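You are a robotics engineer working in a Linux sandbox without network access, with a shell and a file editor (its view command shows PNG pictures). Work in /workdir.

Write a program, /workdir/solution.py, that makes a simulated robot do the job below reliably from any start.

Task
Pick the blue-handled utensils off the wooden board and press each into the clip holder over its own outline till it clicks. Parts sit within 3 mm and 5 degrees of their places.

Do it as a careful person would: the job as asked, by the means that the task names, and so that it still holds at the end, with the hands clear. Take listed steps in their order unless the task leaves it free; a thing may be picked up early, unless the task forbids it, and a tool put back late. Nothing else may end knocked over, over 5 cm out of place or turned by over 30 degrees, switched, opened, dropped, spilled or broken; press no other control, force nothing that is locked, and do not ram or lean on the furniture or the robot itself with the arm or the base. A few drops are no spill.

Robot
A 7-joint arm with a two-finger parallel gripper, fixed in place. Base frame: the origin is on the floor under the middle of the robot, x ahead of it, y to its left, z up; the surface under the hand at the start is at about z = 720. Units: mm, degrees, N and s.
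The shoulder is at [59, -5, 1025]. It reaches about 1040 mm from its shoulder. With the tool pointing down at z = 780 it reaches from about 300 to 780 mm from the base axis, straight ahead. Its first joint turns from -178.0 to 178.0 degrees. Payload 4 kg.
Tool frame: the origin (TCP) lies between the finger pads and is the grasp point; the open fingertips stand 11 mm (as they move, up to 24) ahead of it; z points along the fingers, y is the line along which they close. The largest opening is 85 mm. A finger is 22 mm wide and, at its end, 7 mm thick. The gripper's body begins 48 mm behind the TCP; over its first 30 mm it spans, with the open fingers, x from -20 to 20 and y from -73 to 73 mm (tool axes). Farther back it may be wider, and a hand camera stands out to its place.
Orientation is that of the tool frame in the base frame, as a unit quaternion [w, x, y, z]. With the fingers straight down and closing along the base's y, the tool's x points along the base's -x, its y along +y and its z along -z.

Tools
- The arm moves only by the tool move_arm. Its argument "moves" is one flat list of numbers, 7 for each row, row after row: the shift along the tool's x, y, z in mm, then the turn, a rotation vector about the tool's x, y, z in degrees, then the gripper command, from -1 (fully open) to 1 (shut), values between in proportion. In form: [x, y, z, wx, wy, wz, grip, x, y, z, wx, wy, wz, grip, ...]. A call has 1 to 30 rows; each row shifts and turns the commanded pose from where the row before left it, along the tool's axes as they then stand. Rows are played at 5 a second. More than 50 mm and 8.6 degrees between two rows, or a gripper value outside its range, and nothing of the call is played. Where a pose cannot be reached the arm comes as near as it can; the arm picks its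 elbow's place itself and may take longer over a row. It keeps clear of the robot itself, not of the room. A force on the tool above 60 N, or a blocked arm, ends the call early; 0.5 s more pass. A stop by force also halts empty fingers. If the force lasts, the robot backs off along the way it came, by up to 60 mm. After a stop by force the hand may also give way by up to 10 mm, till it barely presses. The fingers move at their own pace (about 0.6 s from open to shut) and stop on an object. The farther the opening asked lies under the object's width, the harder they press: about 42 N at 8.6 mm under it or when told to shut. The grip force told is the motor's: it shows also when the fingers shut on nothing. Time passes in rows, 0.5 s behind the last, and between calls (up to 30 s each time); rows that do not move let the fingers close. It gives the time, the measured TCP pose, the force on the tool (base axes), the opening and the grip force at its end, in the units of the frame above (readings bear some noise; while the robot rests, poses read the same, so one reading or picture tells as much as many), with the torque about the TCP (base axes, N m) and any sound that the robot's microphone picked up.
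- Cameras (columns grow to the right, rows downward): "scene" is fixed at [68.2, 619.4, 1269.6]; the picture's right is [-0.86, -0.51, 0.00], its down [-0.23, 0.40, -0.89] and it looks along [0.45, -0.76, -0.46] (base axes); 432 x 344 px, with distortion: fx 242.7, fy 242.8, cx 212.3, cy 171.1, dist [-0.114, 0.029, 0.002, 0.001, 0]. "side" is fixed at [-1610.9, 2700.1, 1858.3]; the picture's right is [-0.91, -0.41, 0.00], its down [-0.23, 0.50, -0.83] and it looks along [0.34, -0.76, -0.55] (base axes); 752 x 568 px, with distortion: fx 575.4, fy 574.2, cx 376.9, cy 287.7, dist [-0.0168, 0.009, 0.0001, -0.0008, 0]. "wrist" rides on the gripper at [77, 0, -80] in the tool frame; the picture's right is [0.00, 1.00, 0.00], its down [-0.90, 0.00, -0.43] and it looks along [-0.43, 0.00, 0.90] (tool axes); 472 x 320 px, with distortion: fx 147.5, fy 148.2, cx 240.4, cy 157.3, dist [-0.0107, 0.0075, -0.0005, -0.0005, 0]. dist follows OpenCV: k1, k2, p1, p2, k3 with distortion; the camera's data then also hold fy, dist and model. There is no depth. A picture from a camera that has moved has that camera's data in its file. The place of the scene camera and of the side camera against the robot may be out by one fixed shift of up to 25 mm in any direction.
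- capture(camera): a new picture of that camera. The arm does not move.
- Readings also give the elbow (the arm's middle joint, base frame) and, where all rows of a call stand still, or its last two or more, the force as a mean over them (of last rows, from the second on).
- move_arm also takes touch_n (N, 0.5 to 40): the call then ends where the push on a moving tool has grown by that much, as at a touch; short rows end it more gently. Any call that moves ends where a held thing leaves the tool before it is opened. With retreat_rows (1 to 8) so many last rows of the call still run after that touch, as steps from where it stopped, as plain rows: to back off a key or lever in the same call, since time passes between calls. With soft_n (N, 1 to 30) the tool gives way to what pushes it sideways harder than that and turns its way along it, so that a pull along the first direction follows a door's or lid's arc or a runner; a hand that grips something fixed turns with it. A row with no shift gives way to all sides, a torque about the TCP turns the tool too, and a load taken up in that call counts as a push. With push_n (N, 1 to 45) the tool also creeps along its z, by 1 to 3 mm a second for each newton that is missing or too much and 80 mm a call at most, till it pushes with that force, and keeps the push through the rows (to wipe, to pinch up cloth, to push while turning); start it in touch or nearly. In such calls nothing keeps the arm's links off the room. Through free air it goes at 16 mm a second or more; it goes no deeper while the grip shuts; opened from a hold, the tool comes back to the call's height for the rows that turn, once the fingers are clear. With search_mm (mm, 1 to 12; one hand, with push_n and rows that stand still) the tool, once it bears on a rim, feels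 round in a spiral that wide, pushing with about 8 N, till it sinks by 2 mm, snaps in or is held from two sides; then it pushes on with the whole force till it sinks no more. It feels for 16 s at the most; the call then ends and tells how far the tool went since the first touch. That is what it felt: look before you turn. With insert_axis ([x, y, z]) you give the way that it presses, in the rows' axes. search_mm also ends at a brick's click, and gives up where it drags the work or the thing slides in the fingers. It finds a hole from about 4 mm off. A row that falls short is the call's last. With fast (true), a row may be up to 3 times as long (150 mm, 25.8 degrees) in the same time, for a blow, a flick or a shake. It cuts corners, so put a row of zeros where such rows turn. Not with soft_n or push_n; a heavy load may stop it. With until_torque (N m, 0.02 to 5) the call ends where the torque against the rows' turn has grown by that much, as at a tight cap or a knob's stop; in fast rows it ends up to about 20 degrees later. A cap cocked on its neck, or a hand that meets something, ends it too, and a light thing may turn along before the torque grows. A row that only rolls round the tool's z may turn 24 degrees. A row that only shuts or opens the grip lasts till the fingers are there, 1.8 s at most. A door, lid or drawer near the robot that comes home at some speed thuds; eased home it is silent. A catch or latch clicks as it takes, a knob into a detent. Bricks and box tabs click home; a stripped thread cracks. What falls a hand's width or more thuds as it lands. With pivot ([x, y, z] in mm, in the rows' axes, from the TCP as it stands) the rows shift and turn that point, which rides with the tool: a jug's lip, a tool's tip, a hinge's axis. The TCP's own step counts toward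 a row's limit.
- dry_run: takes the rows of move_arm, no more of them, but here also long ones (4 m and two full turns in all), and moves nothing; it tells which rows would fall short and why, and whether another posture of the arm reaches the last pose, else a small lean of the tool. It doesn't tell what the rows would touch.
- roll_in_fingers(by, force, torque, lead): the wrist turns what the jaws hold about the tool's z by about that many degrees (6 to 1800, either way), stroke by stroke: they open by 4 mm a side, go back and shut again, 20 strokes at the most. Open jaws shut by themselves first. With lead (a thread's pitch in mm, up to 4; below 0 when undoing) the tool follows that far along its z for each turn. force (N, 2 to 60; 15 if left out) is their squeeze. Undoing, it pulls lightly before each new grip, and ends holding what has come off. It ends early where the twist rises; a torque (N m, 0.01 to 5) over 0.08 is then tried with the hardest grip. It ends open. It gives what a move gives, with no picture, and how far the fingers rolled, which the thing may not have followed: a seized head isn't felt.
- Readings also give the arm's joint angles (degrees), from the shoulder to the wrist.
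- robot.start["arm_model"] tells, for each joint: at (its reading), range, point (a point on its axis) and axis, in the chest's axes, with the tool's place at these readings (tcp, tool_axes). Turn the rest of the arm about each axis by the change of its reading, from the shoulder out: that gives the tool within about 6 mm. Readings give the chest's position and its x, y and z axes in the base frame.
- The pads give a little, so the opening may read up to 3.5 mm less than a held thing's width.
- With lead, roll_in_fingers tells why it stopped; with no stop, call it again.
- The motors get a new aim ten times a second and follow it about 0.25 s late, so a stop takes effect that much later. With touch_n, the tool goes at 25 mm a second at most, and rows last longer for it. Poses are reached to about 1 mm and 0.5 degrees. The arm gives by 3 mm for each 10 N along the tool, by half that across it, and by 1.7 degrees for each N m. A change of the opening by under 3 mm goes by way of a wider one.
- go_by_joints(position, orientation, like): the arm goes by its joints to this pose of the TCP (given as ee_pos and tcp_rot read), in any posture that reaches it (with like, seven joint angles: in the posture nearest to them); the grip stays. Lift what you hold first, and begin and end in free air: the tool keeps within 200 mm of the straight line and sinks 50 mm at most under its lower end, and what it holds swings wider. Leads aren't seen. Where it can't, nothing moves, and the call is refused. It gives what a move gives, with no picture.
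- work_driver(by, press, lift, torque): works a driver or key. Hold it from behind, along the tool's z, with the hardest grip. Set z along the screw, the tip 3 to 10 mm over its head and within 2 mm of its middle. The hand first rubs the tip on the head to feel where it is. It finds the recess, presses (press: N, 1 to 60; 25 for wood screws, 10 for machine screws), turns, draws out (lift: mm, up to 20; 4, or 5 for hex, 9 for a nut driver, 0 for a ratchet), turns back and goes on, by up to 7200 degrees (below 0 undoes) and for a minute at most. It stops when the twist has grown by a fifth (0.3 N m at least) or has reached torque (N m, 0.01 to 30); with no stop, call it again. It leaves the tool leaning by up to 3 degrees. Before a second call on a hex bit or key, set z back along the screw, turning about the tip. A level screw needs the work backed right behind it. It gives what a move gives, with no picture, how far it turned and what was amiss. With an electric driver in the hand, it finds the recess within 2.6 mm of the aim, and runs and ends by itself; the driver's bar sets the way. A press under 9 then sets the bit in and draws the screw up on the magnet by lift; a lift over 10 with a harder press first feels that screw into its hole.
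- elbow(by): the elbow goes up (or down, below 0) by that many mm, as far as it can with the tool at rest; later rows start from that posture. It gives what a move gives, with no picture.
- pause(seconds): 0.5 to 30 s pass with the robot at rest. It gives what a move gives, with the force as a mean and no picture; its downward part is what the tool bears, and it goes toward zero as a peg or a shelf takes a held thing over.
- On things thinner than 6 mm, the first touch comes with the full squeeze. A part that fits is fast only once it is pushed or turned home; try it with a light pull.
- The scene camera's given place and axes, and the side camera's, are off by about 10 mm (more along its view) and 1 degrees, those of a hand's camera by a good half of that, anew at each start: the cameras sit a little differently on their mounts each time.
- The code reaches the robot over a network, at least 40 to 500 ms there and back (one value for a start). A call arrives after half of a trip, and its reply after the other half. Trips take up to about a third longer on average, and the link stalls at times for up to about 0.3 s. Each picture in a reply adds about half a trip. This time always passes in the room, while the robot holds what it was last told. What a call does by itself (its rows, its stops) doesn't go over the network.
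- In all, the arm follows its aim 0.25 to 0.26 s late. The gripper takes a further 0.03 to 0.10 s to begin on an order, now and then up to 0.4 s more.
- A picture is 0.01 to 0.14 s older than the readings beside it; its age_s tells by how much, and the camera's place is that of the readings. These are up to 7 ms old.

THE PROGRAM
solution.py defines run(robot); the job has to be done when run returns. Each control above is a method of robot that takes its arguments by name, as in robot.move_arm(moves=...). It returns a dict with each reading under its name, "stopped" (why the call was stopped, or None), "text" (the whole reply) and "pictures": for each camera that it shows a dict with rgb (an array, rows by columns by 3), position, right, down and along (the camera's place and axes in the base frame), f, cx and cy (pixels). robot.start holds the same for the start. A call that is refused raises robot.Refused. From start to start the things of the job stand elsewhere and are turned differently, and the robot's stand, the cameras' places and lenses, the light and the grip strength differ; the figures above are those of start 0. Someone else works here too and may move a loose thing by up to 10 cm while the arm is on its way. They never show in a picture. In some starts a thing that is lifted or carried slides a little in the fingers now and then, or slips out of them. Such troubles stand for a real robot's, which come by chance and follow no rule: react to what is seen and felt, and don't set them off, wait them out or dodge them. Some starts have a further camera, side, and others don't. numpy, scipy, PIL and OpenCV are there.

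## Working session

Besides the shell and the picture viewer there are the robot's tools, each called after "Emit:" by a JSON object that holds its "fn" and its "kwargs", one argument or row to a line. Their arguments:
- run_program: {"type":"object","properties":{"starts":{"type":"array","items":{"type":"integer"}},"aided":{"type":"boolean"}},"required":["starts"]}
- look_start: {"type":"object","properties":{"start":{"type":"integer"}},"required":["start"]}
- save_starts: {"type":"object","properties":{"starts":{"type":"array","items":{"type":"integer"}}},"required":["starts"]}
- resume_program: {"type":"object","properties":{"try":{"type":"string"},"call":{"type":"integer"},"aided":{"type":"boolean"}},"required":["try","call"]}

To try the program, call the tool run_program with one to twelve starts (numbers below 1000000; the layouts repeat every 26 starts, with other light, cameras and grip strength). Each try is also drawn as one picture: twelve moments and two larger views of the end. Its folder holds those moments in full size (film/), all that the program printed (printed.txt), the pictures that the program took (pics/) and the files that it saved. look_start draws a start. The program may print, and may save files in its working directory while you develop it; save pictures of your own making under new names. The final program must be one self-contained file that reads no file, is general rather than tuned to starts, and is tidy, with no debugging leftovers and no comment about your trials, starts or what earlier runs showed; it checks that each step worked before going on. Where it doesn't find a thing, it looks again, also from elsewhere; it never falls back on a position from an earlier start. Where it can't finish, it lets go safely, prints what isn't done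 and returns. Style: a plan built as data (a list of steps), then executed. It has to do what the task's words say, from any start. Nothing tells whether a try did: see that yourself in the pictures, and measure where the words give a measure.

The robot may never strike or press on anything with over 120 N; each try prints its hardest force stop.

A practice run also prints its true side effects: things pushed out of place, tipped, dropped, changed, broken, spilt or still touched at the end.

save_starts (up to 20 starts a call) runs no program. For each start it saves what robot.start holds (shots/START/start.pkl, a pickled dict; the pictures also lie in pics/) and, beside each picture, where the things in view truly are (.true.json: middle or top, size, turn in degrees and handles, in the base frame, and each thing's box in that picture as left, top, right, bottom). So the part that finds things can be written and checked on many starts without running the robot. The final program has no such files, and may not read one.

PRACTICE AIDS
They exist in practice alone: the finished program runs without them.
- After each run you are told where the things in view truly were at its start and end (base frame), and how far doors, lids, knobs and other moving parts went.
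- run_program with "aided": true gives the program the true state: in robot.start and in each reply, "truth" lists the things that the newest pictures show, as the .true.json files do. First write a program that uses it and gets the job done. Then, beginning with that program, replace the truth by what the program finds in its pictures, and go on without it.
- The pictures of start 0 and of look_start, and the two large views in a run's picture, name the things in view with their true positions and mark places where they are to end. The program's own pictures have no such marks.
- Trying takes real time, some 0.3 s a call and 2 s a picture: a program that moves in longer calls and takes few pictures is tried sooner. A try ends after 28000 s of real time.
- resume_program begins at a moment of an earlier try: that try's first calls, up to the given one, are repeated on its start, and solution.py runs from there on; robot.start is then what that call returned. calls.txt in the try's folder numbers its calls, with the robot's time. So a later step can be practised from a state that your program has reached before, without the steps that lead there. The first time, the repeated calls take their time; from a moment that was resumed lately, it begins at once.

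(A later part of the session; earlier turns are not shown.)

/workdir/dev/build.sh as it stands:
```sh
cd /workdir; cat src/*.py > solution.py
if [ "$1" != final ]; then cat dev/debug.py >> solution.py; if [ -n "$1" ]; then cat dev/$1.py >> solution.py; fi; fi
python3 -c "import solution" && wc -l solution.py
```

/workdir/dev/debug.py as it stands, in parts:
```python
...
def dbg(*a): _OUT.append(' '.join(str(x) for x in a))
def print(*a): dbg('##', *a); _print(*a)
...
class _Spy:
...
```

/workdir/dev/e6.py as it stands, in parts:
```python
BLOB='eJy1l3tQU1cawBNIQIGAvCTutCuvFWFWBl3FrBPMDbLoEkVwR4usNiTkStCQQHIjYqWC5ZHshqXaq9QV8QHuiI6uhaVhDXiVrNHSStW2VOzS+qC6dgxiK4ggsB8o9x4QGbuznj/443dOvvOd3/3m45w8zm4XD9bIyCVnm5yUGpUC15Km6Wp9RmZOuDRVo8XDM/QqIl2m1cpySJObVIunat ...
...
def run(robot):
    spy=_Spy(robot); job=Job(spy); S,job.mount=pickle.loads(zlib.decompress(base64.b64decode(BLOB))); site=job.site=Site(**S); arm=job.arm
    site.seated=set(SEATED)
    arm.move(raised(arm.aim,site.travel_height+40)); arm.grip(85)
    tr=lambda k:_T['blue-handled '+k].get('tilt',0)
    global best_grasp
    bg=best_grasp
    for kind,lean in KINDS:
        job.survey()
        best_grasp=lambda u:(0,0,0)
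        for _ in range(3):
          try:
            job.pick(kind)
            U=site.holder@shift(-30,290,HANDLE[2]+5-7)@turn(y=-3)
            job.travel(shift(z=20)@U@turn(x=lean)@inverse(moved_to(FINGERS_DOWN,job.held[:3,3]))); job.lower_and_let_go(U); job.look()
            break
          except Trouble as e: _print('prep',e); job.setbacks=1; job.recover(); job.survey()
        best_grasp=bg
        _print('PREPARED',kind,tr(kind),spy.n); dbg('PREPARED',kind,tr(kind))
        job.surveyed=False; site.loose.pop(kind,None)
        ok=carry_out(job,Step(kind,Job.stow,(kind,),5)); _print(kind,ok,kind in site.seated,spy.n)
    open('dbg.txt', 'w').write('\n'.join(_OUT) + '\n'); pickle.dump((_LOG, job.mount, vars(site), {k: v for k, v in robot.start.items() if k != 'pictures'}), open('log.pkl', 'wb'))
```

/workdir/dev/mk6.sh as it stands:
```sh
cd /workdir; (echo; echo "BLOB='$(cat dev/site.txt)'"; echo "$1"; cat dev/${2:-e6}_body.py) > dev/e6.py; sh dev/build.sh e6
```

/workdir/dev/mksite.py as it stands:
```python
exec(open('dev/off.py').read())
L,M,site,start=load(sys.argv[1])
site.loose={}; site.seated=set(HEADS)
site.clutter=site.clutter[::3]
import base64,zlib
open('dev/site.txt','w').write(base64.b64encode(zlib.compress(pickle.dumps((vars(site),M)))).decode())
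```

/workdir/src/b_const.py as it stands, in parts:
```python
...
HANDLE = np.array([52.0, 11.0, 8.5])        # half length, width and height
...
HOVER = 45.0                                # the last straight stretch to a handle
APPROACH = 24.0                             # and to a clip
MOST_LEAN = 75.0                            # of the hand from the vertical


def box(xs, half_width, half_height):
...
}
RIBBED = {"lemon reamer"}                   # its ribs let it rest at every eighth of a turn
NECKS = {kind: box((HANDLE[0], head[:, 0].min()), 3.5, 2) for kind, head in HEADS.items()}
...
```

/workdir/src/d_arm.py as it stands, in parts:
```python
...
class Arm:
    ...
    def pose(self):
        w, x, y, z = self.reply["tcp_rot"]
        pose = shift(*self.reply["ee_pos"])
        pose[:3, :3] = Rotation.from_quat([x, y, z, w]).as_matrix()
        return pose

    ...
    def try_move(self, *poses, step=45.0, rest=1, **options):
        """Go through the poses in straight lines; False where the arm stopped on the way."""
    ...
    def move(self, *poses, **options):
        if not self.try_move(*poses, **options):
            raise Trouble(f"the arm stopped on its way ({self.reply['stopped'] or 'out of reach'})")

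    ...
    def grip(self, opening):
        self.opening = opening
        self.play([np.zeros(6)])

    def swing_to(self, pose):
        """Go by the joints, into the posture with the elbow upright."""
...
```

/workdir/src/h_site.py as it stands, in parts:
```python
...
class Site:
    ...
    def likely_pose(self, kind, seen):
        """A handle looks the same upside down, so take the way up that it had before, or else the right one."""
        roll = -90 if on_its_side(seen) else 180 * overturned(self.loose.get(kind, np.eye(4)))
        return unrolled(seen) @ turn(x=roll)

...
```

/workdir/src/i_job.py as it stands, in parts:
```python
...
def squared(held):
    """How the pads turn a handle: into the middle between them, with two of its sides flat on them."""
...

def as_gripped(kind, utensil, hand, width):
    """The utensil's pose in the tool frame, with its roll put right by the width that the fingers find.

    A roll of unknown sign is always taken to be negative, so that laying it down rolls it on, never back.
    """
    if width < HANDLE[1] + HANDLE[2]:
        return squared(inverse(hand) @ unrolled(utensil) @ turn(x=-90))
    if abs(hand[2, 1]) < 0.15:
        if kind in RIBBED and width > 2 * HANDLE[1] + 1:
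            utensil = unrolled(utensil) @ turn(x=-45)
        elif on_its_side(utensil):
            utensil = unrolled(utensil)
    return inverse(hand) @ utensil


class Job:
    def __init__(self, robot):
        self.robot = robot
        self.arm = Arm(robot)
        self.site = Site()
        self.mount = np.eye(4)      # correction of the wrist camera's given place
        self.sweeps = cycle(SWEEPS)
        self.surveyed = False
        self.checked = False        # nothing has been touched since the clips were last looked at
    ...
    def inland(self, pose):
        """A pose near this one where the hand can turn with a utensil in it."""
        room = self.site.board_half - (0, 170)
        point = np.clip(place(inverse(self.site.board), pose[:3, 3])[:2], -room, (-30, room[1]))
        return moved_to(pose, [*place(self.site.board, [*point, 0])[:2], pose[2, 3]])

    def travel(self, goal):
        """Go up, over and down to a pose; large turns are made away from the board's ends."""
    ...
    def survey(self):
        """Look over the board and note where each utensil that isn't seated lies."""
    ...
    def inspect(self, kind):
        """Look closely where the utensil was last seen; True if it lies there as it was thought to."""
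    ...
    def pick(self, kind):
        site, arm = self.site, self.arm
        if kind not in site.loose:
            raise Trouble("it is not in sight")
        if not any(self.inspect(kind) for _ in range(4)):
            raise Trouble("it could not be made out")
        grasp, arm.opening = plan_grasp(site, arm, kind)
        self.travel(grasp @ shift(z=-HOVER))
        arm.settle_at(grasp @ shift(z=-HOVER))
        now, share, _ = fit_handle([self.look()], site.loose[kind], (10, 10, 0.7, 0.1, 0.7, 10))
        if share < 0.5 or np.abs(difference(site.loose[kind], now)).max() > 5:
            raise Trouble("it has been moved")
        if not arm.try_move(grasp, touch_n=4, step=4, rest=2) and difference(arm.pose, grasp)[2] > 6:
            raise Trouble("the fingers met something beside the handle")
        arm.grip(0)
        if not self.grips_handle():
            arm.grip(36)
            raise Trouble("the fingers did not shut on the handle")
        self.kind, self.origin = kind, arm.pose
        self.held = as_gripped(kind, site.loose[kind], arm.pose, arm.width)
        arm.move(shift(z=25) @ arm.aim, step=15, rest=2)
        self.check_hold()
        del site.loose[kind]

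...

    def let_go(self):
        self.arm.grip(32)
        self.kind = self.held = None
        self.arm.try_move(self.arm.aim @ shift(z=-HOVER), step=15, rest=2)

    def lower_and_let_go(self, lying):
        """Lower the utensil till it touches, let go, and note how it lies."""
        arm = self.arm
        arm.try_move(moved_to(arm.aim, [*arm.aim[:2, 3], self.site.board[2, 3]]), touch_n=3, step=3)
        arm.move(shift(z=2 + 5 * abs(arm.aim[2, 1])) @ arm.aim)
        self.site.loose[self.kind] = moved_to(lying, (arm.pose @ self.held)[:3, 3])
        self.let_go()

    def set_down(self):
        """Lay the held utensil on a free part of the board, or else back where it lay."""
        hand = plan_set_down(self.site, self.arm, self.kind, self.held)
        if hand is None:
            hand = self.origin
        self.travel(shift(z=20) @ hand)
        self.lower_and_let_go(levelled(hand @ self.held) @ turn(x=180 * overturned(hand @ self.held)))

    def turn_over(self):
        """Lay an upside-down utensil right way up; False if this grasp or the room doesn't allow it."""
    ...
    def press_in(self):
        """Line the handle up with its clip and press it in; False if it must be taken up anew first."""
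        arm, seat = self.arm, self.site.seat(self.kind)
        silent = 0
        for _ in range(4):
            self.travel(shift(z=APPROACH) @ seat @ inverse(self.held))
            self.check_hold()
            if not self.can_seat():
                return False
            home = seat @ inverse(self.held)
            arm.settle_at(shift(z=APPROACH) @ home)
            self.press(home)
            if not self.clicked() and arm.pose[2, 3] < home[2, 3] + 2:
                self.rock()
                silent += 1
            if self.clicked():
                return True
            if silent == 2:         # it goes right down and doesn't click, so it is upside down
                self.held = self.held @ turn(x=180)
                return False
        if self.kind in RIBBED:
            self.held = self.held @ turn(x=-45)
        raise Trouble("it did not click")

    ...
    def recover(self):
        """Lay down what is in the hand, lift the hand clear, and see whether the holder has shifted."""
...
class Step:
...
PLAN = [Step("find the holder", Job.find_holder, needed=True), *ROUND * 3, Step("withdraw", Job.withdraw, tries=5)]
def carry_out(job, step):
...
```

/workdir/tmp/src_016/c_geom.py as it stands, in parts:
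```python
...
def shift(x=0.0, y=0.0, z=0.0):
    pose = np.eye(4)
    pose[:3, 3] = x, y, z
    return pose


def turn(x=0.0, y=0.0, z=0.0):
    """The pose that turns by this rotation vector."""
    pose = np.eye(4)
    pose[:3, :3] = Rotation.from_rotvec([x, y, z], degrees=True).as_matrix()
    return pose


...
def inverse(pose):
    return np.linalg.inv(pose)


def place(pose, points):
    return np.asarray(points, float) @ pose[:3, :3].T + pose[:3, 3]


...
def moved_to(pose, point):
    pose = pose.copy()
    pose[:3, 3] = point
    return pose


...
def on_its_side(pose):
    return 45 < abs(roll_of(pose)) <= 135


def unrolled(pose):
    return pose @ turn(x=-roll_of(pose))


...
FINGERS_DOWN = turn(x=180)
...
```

```bash
cd /workdir; r=$(ls -d runs/* | tail -1); echo $r; grep -v "sits\|stop: None  \[" $r/dbg.txt | cut -c1-150
```

```text
runs/027_start55
[19] survey {'mallet': '(-32,-214,5 h171 p-3 r0)', 'reamer': '(-55,-285,7 h2 p5 r0)'} walls ['(36,-382,-19 h-90 p0 r0)'] board (36,90,-7 h-0 p0 r0) [1
[24] inspect lemon reamer True (-55,-285,6 h2 p5 r0) 2s
   grasp [ 0.   0.  16.5 -0.   0.  -0. ] 36 0s
[33] held [  0.1   0.  -16.8   0.   -5.5  -0. ] share 1.07 w 21.8 err [-0.   0.3  1.2] [42.0, 184.0, 42.0] 5
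   [35] stop: stopped in row 8: the force on the tool changed by as much a  [597.1 272.7 760.6] F [-0.2  0.1  0. ] M [-0.02, 0.06, -0.04] w 21.8 
PREPARED lemon reamer 27
[62] survey {'mallet': '(-33,-213,5 h171 p-4 r0)', 'reamer': '(-27,310,7 h1 p5 r0)'} walls ['(35,-382,-19 h-90 p0 r0)'] board (35,90,-7 h-0 p0 r0) [17
[67] inspect lemon reamer True (-27,311,6 h0 p4 r0) 2s
   grasp [-0.   0.  16.5 -0.  -0.  -0. ] 36 0s
[76] held [  2.4   0.9 -13.2 -44.6  -3.6  -1.8] share 0.7 w 23.7 err [0.8 0.2 1. ] [42.0, 184.0, 42.0] 27
   [78] stop: stopped in row 7: the force on the tool changed by as much a  [603.9 286.3 760.7] F [ 0.2 -0.1  0.6] M [-0.01, 0.09, -0.01] w 23.7 
[81] set down (-19,258,60 h3 p0 r-136) 0s
[86] inspect lemon reamer True (-22,306,6 h1 p6 r-0) 2s
   grasp [ 0.   0.  16.5 -0.   0.  -0. ] 36 0s
[94] held [  0.1   0.  -16.7   0.   -4.9  -0. ] share 1.07 w 21.9 err [-1.  -0.9 -0.6] [42.0, 184.0, 42.0] 5
   [95] stop: stopped in row 7: the held thing left the tool; the commande  [586.9 152.5 839.3] F [ 0.8 -2.3  1.3] M [0.17, 0.05, -0.01] w 0.1 
## lemon reamer: the arm stopped on its way (stopped in row 7: the held thing left the tool; the commanded pose is now the measured one)
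[110] holder again [624.4  -4.8 739. ] 0.0 mount [ 2.  -1.  -7.3 -0.7  0.1  0.4]
[127] survey {'mallet': '(-32,-214,5 h171 p-3 r-0)', 'reamer': '(-43,302,6 h4 p5 r-0)'} walls ['(35,-382,-19 h-90 p0 r0)'] board (35,90,-7 h-0 p0 r0) 
[132] inspect lemon reamer True (-44,302,8 h5 p5 r0) 2s
   grasp [ 0.   0.  16.5 -0.   0.  -0. ] 36 0s
[141] held [ -0.8   1.6 -18.7 -45.2  -1.6  -1.4] share 0.98 w 23.4 err [-1.9  3.6 -1.3] [42.0, 184.0, 42.0] 9
   [143] stop: stopped in row 8: the force on the tool changed by as much a  [584.5 282.6 760.9] F [0.4 0.6 0.5] M [0.04, 0.07, -0.02] w 23.4 
[146] set down (-41,255,60 h2 p2 r-135) 0s
[151] inspect lemon reamer True (-40,310,7 h0 p5 r-0) 1s
   grasp [ 0.   0.  16.5 -0.  -0.   0. ] 36 0s
[160] held [ -2.1   0.  -18.3   0.   -5.1  -0. ] share 1.0 w 22.1 err [-1.4  0.1 -0.2] [42.0, 184.0, 42.0] 5
[162] held [ -1.8   0.  -18.3   0.   -4.7  -0. ] share 0.97 w 22.1 err [-1.4  0.2 -0.6] [42.0, 184.0, 42.0] 0
   [169] stop: None snap [567.1 -65.2 781.3] F [1.4 2.4 1.3] M [0.12, 0.36, 0.02] w 22.1 
[171] pressed True [-0.5  0.3 -0.2  0.5 -0.1 -0.2] F [-1.2  1.1  9.7]
```

```bash
cd /workdir; python3 - <<'E'
def sub(fn,a,b):
    s=open(fn).read(); assert s.count(a)==1,(fn,a,s.count(a)); open(fn,'w').write(s.replace(a,b))
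f='src/i_job.py'
a=open(f).read(); i=a.index('def as_gripped'); j=a.index('class Job:')
open(f,'w').write(a[:i]+'''def as_gripped(utensil, hand, width):
    """The utensil's pose in the tool frame; the width that the fingers find tells whether it is on its side."""
    if width < HANDLE[1] + HANDLE[2]:
        return squared(inverse(hand) @ unrolled(utensil) @ turn(x=ON_ITS_SIDE))
    if on_its_side(utensil) and abs(hand[2, 1]) < 0.15:
        utensil = unrolled(utensil)
    return inverse(hand) @ utensil


'''+a[j:])
sub(f,'as_gripped(kind, site.loose[kind],','as_gripped(site.loose[kind],')
sub(f,'''        for _ in range(4):
            self.travel(shift(z=APPROACH)''','''        for _ in range(3):
            self.travel(shift(z=APPROACH)''')
sub(f,'self.held = self.held @ turn(x=-45)','self.held = self.held @ turn(x=ON_ITS_SIDE / 2)')
sub('src/h_site.py','roll = -90 if','roll = ON_ITS_SIDE if')
sub('src/b_const.py','''# its ribs let it rest at every eighth of a turn''','''# its ribs let it come to rest askew''')
sub('src/b_const.py','''MOST_LEAN = 75.0                            # of the hand from the vertical
''','''MOST_LEAN = 75.0                            # of the hand from the vertical
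ON_ITS_SIDE = -90.0                         # the roll's sign can't be seen; with a fixed one, righting never goes back
''')
E
awk 'length>120{print FILENAME": "FNR}' src/*.py; sh dev/mk6.sh "SEATED=['whisk','basting brush','portion scoop']; KINDS=[('lemon reamer',62),('meat mallet',62)]" e9
```

```text
1430 solution.py
```

Emit:
{"fn": "resume_program", "kwargs": {
  "try": "017_start55",
  "call": 121,
  "aided": true
}}

```text
start 55: the program ran to its end; ended at 535 s after 226 calls; force stops 0; side effects: none; picture: runs/028_start55/film.png
truly, at the start (base frame, mm): blue-handled portion scoop middle [615.0, 378.0, 741.0], turned -87.0 degrees; blue-handled basting brush middle [620.0, 454.0, 740.0], turned 88.0 degrees; blue-handled whisk middle [520.0, 263.0, 742.0], turned 92.0 degrees; blue-handled lemon reamer middle [609.0, -288.0, 749.0], turned -87.0 degrees; blue-handled meat mallet middle [541.0, -211.0, 740.0], turned 81.0 degrees; utensil clip holder middle [625.0, -5.0, 750.0], turned -90.0 degrees; soup spoon middle [795.0, -210.0, 738.0], turned 84.0 degrees
truly, at the end (base frame, mm): blue-handled portion scoop middle [612.0, 115.0, 758.0], turned -90.0 degrees; blue-handled basting brush middle [617.0, 55.0, 764.0], turned -90.0 degrees; blue-handled whisk middle [627.0, -5.0, 764.0], turned -90.0 degrees; blue-handled lemon reamer middle [605.0, -65.0, 764.0], turned -90.0 degrees; blue-handled meat mallet middle [617.0, -125.0, 764.0], turned -91.0 degrees; utensil clip holder middle [625.0, -5.0, 750.0], turned -90.0 degrees; long wooden board middle [660.0, 85.0, 726.0], turned -90.0 degrees; soup spoon middle [795.0, -210.0, 738.0], turned 84.0 degrees; dessert fork middle [802.0, 40.0, 742.0], turned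 93.0 degrees
PREPARED lemon reamer 5 38
lemon reamer True True 90
prep a pose is out of reach
PREPARED meat mallet 2 181
meat mallet True True 226
```

```bash
cd /workdir; r=$(ls -d runs/* | tail -1); echo $r; grep -v "sits\|stop: None  \[\|changed by as much\|survey\|grasp" $r/dbg.txt | cut -c1-130
```

```text
runs/028_start55
[24] inspect lemon reamer True (-55,-284,7 h3 p5 r-0) 2s
[32] held [ -0.4   0.  -17.6  -0.   -5.9  -0. ] share 1.02 w 22.0 err [0.1 0.5 1.1] [42.0, 184.0, 42.0] 5
PREPARED lemon reamer 5
[66] inspect lemon reamer True (-30,309,7 h-3 p5 r-0) 1s
[75] held [ -0.2   0.  -17.    0.   -4.5  -0. ] share 0.98 w 22.2 err [-0.8  0.2 -1. ] [42.0, 184.0, 42.0] 5
[77] held [ -0.4   0.  -16.6   0.   -4.4  -0. ] share 1.02 w 22.2 err [-1.3  0.2 -0.7] [42.0, 184.0, 42.0] 1
   [85] stop: None snap [565.4 -65.1 779.6] F [-1.2  0.3  0.6] M [0.02, 0.27, -0.05] w 22.2 
[87] pressed True [-0.9  0.3 -0.4  0.4  0.5  0.2] F [-2.7 -0.8  7.6]
[113] inspect meat mallet True (-34,-214,6 h171 p-4 r0) 1s
[121] held [ -0.1   0.  -19.5   0.    4.3   0. ] share 1.08 w 21.9 err [ 1.9 -0.7 -0.6] [44.0, 208.0, 28.0] 4
[127] set down (-47,-219,71 h0 p7 r180) 0s
[140] holder again [624.5  -4.8 739. ] 0.0 mount [ 2.  -1.  -7.3 -0.7  0.1  0.4]
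[166] inspect meat mallet True (-41,-219,4 h-0 p1 r0) 1s
[175] held [ -0.9   0.  -15.8   0.   -1.8  -0. ] share 1.0 w 22.1 err [0.4 0.  0.8] [44.0, 208.0, 28.0] 2
PREPARED meat mallet 2
[205] inspect meat mallet True (-27,307,4 h0 p1 r0) 1s
[213] held [ -0.5   0.  -18.3   0.   -0.9  -0. ] share 1.05 w 21.8 err [-0.3  0.7 -1.1] [44.0, 208.0, 28.0] 2
[215] held [ -0.6   0.  -17.9  -0.   -1.2  -0. ] share 1.05 w 21.8 err [-0.2  0.3 -0.2] [44.0, 208.0, 28.0] 1
   [223] stop: None snap [ 565.6 -125.4  781.6] F [-0.5  0.3  5.4] M [-0.02, 0.37, -0.02] w 21.8 
[223] pressed True [ 0.   0.5  0.2  0.2  0.2 -0.3] F [-0.9  0.2  6.3]
```

```bash
cd /workdir; python3 - <<'E'
def sub(fn,a,b):
    s=open(fn).read(); assert s.count(a)==1,(fn,a,s.count(a)); open(fn,'w').write(s.replace(a,b))
f='src/i_job.py'
sub(f,'''    def let_go(self):
        self.arm.grip(32)
        self.kind = self.held = None
        self.arm.try_move(self.arm.aim @ shift(z=-HOVER), step=15, rest=2)
''','''    def let_go(self, opening=32):
        arm = self.arm
        arm.grip(opening)
        self.kind = self.held = None
        arm.try_move(*(arm.aim @ shift(z=-back) for back in (4, 8, 12, 16, 20, HOVER)), step=15, rest=2)
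''')
sub(f,'''        arm.move(shift(z=2 + 5 * abs(arm.aim[2, 1])) @ arm.aim)
''','''        arm.move(shift(z=1 + 2 * abs(arm.aim[2, 1])) @ arm.aim)
''')
sub(f,'''(arm.pose @ self.held)[:3, 3])
        self.let_go()
''','''(arm.pose @ self.held)[:3, 3])
        self.let_go(max(arm.width, 2 * HANDLE[2]) + 5)
''')
sub(f,'''        """A pose near this one where the hand can turn with a utensil in it."""''','''        """A pose near this one, leaning to neither side, where the hand can turn with a utensil in it."""''')
sub(f,'''        return moved_to(pose, [*place(self.site.board, [*point, 0])[:2], pose[2, 3]])''','''        return moved_to(unrolled(pose) @ FINGERS_DOWN, [*place(self.site.board, [*point, 0])[:2], pose[2, 3]])''')
E
awk 'length>120{print FILENAME": "FNR}' src/*.py; sh dev/mk6.sh "SEATED=['whisk','basting brush','portion scoop']; KINDS=[('lemon reamer',66),('meat mallet',66)]" e9
```

```text
1431 solution.py
```

Emit:
{"fn": "resume_program", "kwargs": {
  "try": "017_start55",
  "call": 121,
  "aided": true
}}

```text
start 55: the program ran to its end; ended at 604 s after 259 calls; force stops 0; side effects: none; picture: runs/029_start55/film.png
truly, at the start (base frame, mm): blue-handled portion scoop middle [615.0, 378.0, 741.0], turned -87.0 degrees; blue-handled basting brush middle [620.0, 454.0, 740.0], turned 88.0 degrees; blue-handled whisk middle [520.0, 263.0, 742.0], turned 92.0 degrees; blue-handled lemon reamer middle [609.0, -288.0, 749.0], turned -87.0 degrees; blue-handled meat mallet middle [541.0, -211.0, 740.0], turned 81.0 degrees; utensil clip holder middle [625.0, -5.0, 750.0], turned -90.0 degrees; soup spoon middle [795.0, -210.0, 738.0], turned 84.0 degrees
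truly, at the end (base frame, mm): blue-handled portion scoop middle [612.0, 115.0, 758.0], turned -90.0 degrees; blue-handled basting brush middle [617.0, 55.0, 764.0], turned -90.0 degrees; blue-handled whisk middle [627.0, -5.0, 764.0], turned -90.0 degrees; blue-handled lemon reamer middle [605.0, -65.0, 764.0], turned -90.0 degrees; blue-handled meat mallet middle [617.0, -125.0, 764.0], turned -90.0 degrees; utensil clip holder middle [625.0, -5.0, 750.0], turned -90.0 degrees; long wooden board middle [660.0, 85.0, 726.0], turned -90.0 degrees; soup spoon middle [795.0, -210.0, 738.0], turned 84.0 degrees; dessert fork middle [802.0, 40.0, 742.0], turned 93.0 degrees
PREPARED lemon reamer 99 38
lemon reamer: the handle is not between the fingers
lemon reamer True True 171
PREPARED meat mallet 2 213
meat mallet True True 259
```

```bash
cd /workdir; r=$(ls -d runs/* | tail -1); echo $r; grep -v "sits\|stop: None  \[\|changed by as much\|survey" $r/dbg.txt | cut -c1-130
```

```text
runs/029_start55
[24] inspect lemon reamer True (-54,-284,7 h3 p5 r0) 2s
   grasp [ 0.   0.  16.5 -0.  -0.  -0. ] 36 0s
[32] held [ -1.2   0.  -17.2  -0.   -5.4  -0. ] share 1.05 w 21.7 err [-0.4 -0.2  1.2] [42.0, 184.0, 42.0] 5
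PREPARED lemon reamer 99
[66] inspect lemon reamer True (-31,338,11 h7 p5 r-90) 2s
   grasp [ -0.    6.7  15.1 -24.    0.    0. ] 36 0s
[75] held [  0.1   0.6 -20.8 -89.9  -4.   -4.5] share 1.06 w 17.0 err [-1.1 -1.6  0.5] [42.0, 184.0, 42.0] 111
[80] set down (-34,286,51 h5 p-0 r-125) 0s
[85] inspect lemon reamer True (-39,347,9 h2 p5 r-90) 1s
   grasp [ 14.8   6.7  16.5 -24.   -4.   -0. ] 36 0s
[93] held [-13.8   0.7 -15.9 -66.1   0.1  -0.5] share 0.42 w 23.0 err [ 2.3 -3.3  1.4] [42.0, 184.0, 42.0] 61
[98] set down (-5,312,50 h1 p3 r-125) 0s
[103] inspect lemon reamer True (-20,371,8 h-1 p5 r-0) 2s
   grasp [ 0.   0.  16.5 -0.  -0.   0. ] 36 0s
## lemon reamer: the handle is not between the fingers
[126] holder again [624.5  -4.6 739. ] 0.0 mount [ 2.  -1.  -7.3 -0.7  0.1  0.4]
[148] inspect lemon reamer True (-26,366,7 h-0 p6 r-0) 2s
   grasp [ 0.   0.  16.5 -0.   0.  -0. ] 36 0s
[157] held [ -0.3   0.  -19.   -0.   -4.5  -0. ] share 1.19 w 21.8 err [-0.4  0.1 -0.4] [42.0, 184.0, 42.0] 5
[159] held [ -0.5   0.  -19.3   0.   -4.3  -0. ] share 1.14 w 21.8 err [-1.1 -0.1 -1.5] [42.0, 184.0, 42.0] 1
   [168] stop: None snap [565.  -64.9 782.3] F [-1.9 -1.1  6.9] M [0.03, -0.3, 0.02] w 21.8 
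[168] pressed True [-1.   0.2 -0.5 -0.1 -1.1 -0.1] F [-2.1 -0.4  7. ]
[198] inspect meat mallet True (-34,-214,6 h171 p-4 r0) 2s
   grasp [ 0.  -0.  16.5 -0.  -0.   0. ] 36 0s
[206] held [  0.2   0.  -17.7  -0.    4.6   0. ] share 1.05 w 22.0 err [ 1.7 -0.1 -0.5] [44.0, 208.0, 28.0] 4
PREPARED meat mallet 2
[237] inspect meat mallet True (-37,299,4 h12 p1 r0) 2s
   grasp [ 0.   0.  16.5 -0.   0.  -0. ] 36 0s
[245] held [ -0.9   0.  -18.2  -0.   -1.4  -0. ] share 1.08 w 22.1 err [-0.4 -0.1 -0.1] [44.0, 208.0, 28.0] 2
[247] held [ -0.8   0.  -18.3   0.   -1.4  -0. ] share 1.02 w 22.1 err [-0.6  0.4 -0. ] [44.0, 208.0, 28.0] 0
   [254] stop: None snap [ 566.3 -125.1  781.9] F [-2.9  0.7  1. ] M [0.05, 0.33, 0.0] w 22.1 
[256] pressed True [ 0.3  0.6  0.1  0.1  0.3 -0. ] F [-3.   0.3  7.4]
```

```bash
cd /workdir; cat > dev/e10_body.py <<'E'
import base64,zlib
def run(robot):
    spy=_Spy(robot); job=Job(spy); S,job.mount=pickle.loads(zlib.decompress(base64.b64decode(BLOB))); site=job.site=Site(**S); arm=job.arm
    site.seated=set()
    arm.swing_to(site.holder@shift(-40,0,280)@FINGERS_DOWN)
    tr=lambda k:_T['blue-handled '+k].get('tilt',0)
    try:
        for kind in FIRST: carry_out(job,Step(kind,Job.stow,(kind,),5))
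        for kind in KINDS:
            for _ in range(4):
                try:
                    if job.setbacks: job.recover()
                    if not job.surveyed: job.survey()
                    site.loose[kind]=unrolled(site.loose[kind])@turn(x=180)
                    job.pick(kind)
                    if job.turn_over(): break
                    job.set_down()
                except Trouble as e: _print('prep',e); job.setbacks+=1
            job.inspect(kind); _print('PREPARED',kind,tr(kind),spy.n); dbg('PREPARED',kind,tr(kind))
        site.loose={}; job.surveyed=False
        for step in PLAN[2:]: carry_out(job,step)
        _print(site.seated)
    except Exception: print(_tb.format_exc())
    open('dbg.txt', 'w').write('\n'.join(_OUT) + '\n'); pickle.dump((_LOG, job.mount, vars(site), {k: v for k, v in robot.start.items() if k != 'pictures'}), open('log.pkl', 'wb'))
E
python3 dev/mksite.py runs/017_start56; sh dev/mk6.sh "FIRST=['basting brush','lemon reamer']; KINDS=['portion scoop','whisk','meat mallet']" e10
```

```text
1432 solution.py
```

Emit:
{"fn": "resume_program", "kwargs": {
  "try": "017_start56",
  "call": 1,
  "aided": true
}}

```text
start 56: the program ran to its end; ended at 1105 s after 606 calls; force stops 0; side effects: none; picture: runs/030_start56/film.png
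truly, at the start (base frame, mm): blue-handled portion scoop middle [615.0, 428.0, 741.0], turned -87.0 degrees; blue-handled basting brush middle [620.0, 504.0, 740.0], turned 88.0 degrees; blue-handled whisk middle [631.0, 352.0, 747.0], turned 93.0 degrees; blue-handled lemon reamer middle [658.0, -313.0, 737.0], turned -89.0 degrees; blue-handled meat mallet middle [625.0, -163.0, 744.0], turned 92.0 degrees; utensil clip holder middle [625.0, 45.0, 750.0], turned -90.0 degrees; soup spoon middle [795.0, -160.0, 738.0], turned 84.0 degrees; long wooden board middle [660.0, 135.0, 726.0], turned -90.0 degrees
truly, at the end (base frame, mm): blue-handled portion scoop middle [611.0, 165.0, 758.0], turned -90.0 degrees; blue-handled basting brush middle [616.0, 105.0, 764.0], turned -90.0 degrees; blue-handled whisk middle [626.0, 45.0, 764.0], turned -90.0 degrees; blue-handled lemon reamer middle [604.0, -15.0, 764.0], turned -90.0 degrees; blue-handled meat mallet middle [617.0, -75.0, 764.0], turned -90.0 degrees; utensil clip holder middle [625.0, 45.0, 750.0], turned -90.0 degrees; long wooden board middle [660.0, 135.0, 726.0], turned -90.0 degrees; dessert fork middle [802.0, 90.0, 742.0], turned 93.0 degrees; soup spoon middle [795.0, -160.0, 738.0], turned 84.0 degrees; red-handled portion scoop middle [795.0, 410.0, 741.0], turned 4.0 degrees
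PREPARED portion scoop 180 127
PREPARED whisk 4 207
prep a pose is out of reach
prep the arm stopped on its way (stopped in row 9: the arm was blocked (upper arm on something outside); the commanded pose is now the measured one)
prep the arm stopped on its way (stopped in row 10: the arm was blocked (upper arm on something outside); the commanded pose is now the measured one)
PREPARED meat mallet 2 332
seat the portion scoop: it is not where it was last seen
{'lemon reamer', 'meat mallet', 'portion scoop', 'basting brush', 'whisk'}
```

```bash
cd /workdir; r=$(ls -d runs/* | tail -1); echo $r; grep -v "sits\|stop: None  \[\|changed by as much\|survey\|snap" $r/dbg.txt | sed 's/err \[[^]]*\] \[[^]]*\]//' | cut -c1-120 | tail -n +10
```

```text
runs/030_start56
[75] inspect lemon reamer True (21,220,6 h-178 p5 r0) 3s
   grasp [-0.   0.  16.5 -0.  -0.   0. ] 36 0s
[84] held [ -0.8   0.  -15.3   0.   -5.1  -0. ] share 0.87 w 21.9  5
[87] held [ -1.7   0.  -16.   -0.   -3.7  -0. ] share 1.02 w 21.9  1
[96] pressed True [-0.8  0.7 -0.6  0.3  0.5 -0. ] F [-1.9  1.1  8. ]
[104] inspect portion scoop True (-56,381,5 h3 p3 r180) 2s
   grasp [-44.5  -0.   11.5  -0.  -44.   -0. ] 36 0s
[113] held [  22.8    0.   -38.4 -168.7   -0.    62.9] share 0.98 w 22.1  4
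[122] turn over True (-102,220,72 h-180 p0 r-180) 2s
[127] inspect portion scoop False (-71,220,2 h-0 p-1 r-0) 2s
PREPARED portion scoop 180
[132] inspect whisk True (66,310,5 h-177 p3 r180) 3s
   grasp [-29.7   0.   14.8  -0.    8.    0. ] 36 10s
[141] held [  30.3    0.   -12.3 -179.8    0.    -9.1] share 0.9 w 22.0  1
[141] turn over False (96,311,43 h-177 p-8 r-180) 0s
[147] set down (-84,323,65 h-0 p-3 r180) 1s
[152] inspect whisk True (-57,322,5 h-0 p3 r180) 3s
   grasp [-44.5   0.   11.2  -0.  -44.   -0. ] 36 0s
[160] held [  24.     0.   -40.  -169.1   -0.    61.8] share 0.97 w 21.9  4
[160] turn over False (-103,324,43 h-1 p44 r-180) 2s
[165] set down (-134,324,50 h-1 p44 r-180) 2s
[170] inspect whisk True (-58,324,5 h-1 p3 r180) 2s
   grasp [-45.1   0.   11.8  -0.  -44.   -0. ] 36 0s
[179] held [  23.7    0.   -40.  -168.8   -0.    62.5] share 0.96 w 22.1  4
[179] turn over False (-104,323,42 h-1 p44 r-180) 1s
[184] set down (-135,322,51 h-1 p44 r-180) 2s
[189] inspect whisk True (-59,322,5 h-0 p3 r180) 3s
   grasp [-44.5   0.   11.2  -0.  -44.   -0. ] 36 0s
[197] held [  22.9    0.   -39.3 -168.8   -0.    62.6] share 0.97 w 22.2  3
[197] turn over False (-104,322,41 h-0 p44 r-180) 2s
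[202] set down (-134,322,50 h-0 p44 r-180) 2s
[207] inspect whisk True (-60,323,5 h-0 p4 r180) 2s
PREPARED whisk 4
[212] inspect meat mallet True (50,-207,4 h-178 p1 r180) 1s
   grasp [-33.1  -0.   15.9  -0.   -4.   -0. ] 36 4s
[220] held [  32.2    0.   -20.4 -179.9   -0.     5.9] share 0.97 w 22.0  1
[220] turn over False (85,-205,45 h-178 p4 r180) 0s
[226] set down (-79,-218,65 h-0 p7 r-180) 1s
[231] inspect meat mallet True (-39,-218,4 h-1 p1 r180) 2s
   grasp [-44.8  -1.3  14.7   4.  -40.   -0. ] 36 0s
[240] held [  21.8    0.   -42.9 -167.2   -0.    66.8] share 0.97 w 22.0  4
[245] set down (-112,-221,55 h-2 p40 r-175) 2s
[260] holder again [625.   45.  739.3] 0.1 mount [ 1.8  0.  16.3  0.2  0.3  0.5]
[286] inspect meat mallet True (-39,-216,5 h0 p1 r180) 1s
   grasp [-44.8  -1.3  14.5   4.  -40.   -0. ] 36 0s
   [287] stop: stopped in row 9: the arm was blocked (upper arm on somethin  [ 519.  -179.8  840.4] F [ 0.2  0.2 -1.1] M
[304] holder again [624.9  45.1 739.3] 0.1 mount [ 1.8  0.  16.3  0.2  0.3  0.5]
[326] inspect meat mallet True (-39,-217,4 h0 p1 r180) 2s
   grasp [-44.2  -1.2  13.9   4.  -40.   -0. ] 36 0s
   [327] stop: stopped in row 10: the arm was blocked (upper arm on somethi  [ 513.4 -173.2  833.4] F [-0.2  0.3  0.3] M
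[332] inspect meat mallet True (-39,-216,4 h0 p1 r180) 2s
PREPARED meat mallet 2
[345] holder again [625.1  44.9 739.3] 0.1 mount [ 1.8  0.  16.3  0.2  0.3  0.5]
[371] inspect whisk True (-60,323,5 h-0 p3 r0) 2s
   grasp [ 0.   0.  16.5 -0.   0.   0. ] 36 0s
[380] held [  0.8   0.  -16.5   0.   -2.6  -0. ] share 1.07 w 22.0  4
[382] held [  1.1   0.  -16.8  -0.   -2.2  -0. ] share 0.91 w 22.0  1
[392] pressed True [ 0.1  0.2 -0.8  0.1  0.5  0.1] F [1.  0.7 7.5]
[400] inspect portion scoop True (-71,220,2 h0 p0 r0) 2s
   grasp [ 0.   0.  16.5 -0.  -0.   0. ] 36 0s
[409] held [ -1.7   0.  -18.2  -0.    0.5   0. ] share 1.06 w 22.1  180
[411] held [ -1.7   0.  -18.6  -0.    1.2   0. ] share 1.03 w 22.1  179
[432] held [ -2.    0.  -14.8   0.    3.2   0. ] share 1.05 w 22.1  179
[453] pressed False [  1.1  -1.9  -2.9 158.9  -0.2   1.2] F [ 0.1 -3.9 18.2]
[453] turn over False (-58,124,36 h1 p4 r159) 0s
[458] set down (-59,238,63 h90 p7 r180) 0s
[463] inspect meat mallet True (-40,-216,4 h0 p1 r-0) 1s
   grasp [-0.   0.  16.5 -0.  -0.  -0. ] 36 0s
[472] held [ -1.7   0.  -17.9   0.   -0.6  -0. ] share 1.01 w 21.9  1
[474] held [ -1.7   0.  -18.3   0.   -0.2  -0. ] share 0.9 w 21.9  1
[484] pressed True [-0.2  1.1 -0.7  0.   0.   0.1] F [-2.2  2.   6. ]
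[514] inspect portion scoop True (-58,244,2 h91 p-1 r180) 2s
   grasp [-45.9   0.   14.9  -0.  -44.   -0. ] 36 0s
[522] held [  19.1    0.   -42.9 -167.9   -0.    64.8] share 0.97 w 22.0  180
[530] turn over True (-73,357,67 h135 p-0 r-180) 2s
## seat the portion scoop: it is not where it was last seen
[551] holder again [624.6  45.3 739.3] 0.3 mount [ 1.8  0.  16.3  0.2  0.3  0.5]
[577] inspect portion scoop True (-44,328,7 h-45 p4 r-0) 2s
   grasp [ 0.  -0.  16.5 -0.   0.  -0. ] 36 0s
[586] held [ -2.6   0.  -18.3   0.   -3.3  -0. ] share 0.99 w 22.1  4
[588] held [ -2.7   0.  -19.1  -0.   -2.4  -0. ] share 0.98 w 22.1  0
[597] pressed True [ 0.  -0.9 -1.3  0.   0.4 -0.1] F [-0.5 -0.9  6.3]
```

```bash
cd /workdir && ls && cat dev/build.sh && wc -l src/* && ls runs | tail -20
```

```text
dev
pics
runs
shots
solution.py
src
start0
tmp
cd /workdir; cat src/*.py > solution.py
if [ "$1" != final ]; then cat dev/debug.py >> solution.py; if [ -n "$1" ]; then cat dev/$1.py >> solution.py; fi; fi
python3 -c "import solution" && wc -l solution.py
   18 src/a_head.py
   78 src/b_const.py
   96 src/c_geom.py
  160 src/d_arm.py
  106 src/e_view.py
  159 src/f_holder.py
  101 src/g_utensil.py
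  212 src/h_site.py
  405 src/i_job.py
 1335 total
017_start53
017_start54
017_start55
017_start56
017_start60
017_start65
017_start67
018_start54
019_start52
020_start54
021_start54
022_start52
023_start52
024_start52
025_start52
026_start55
027_start55
028_start55
029_start55
030_start56
```

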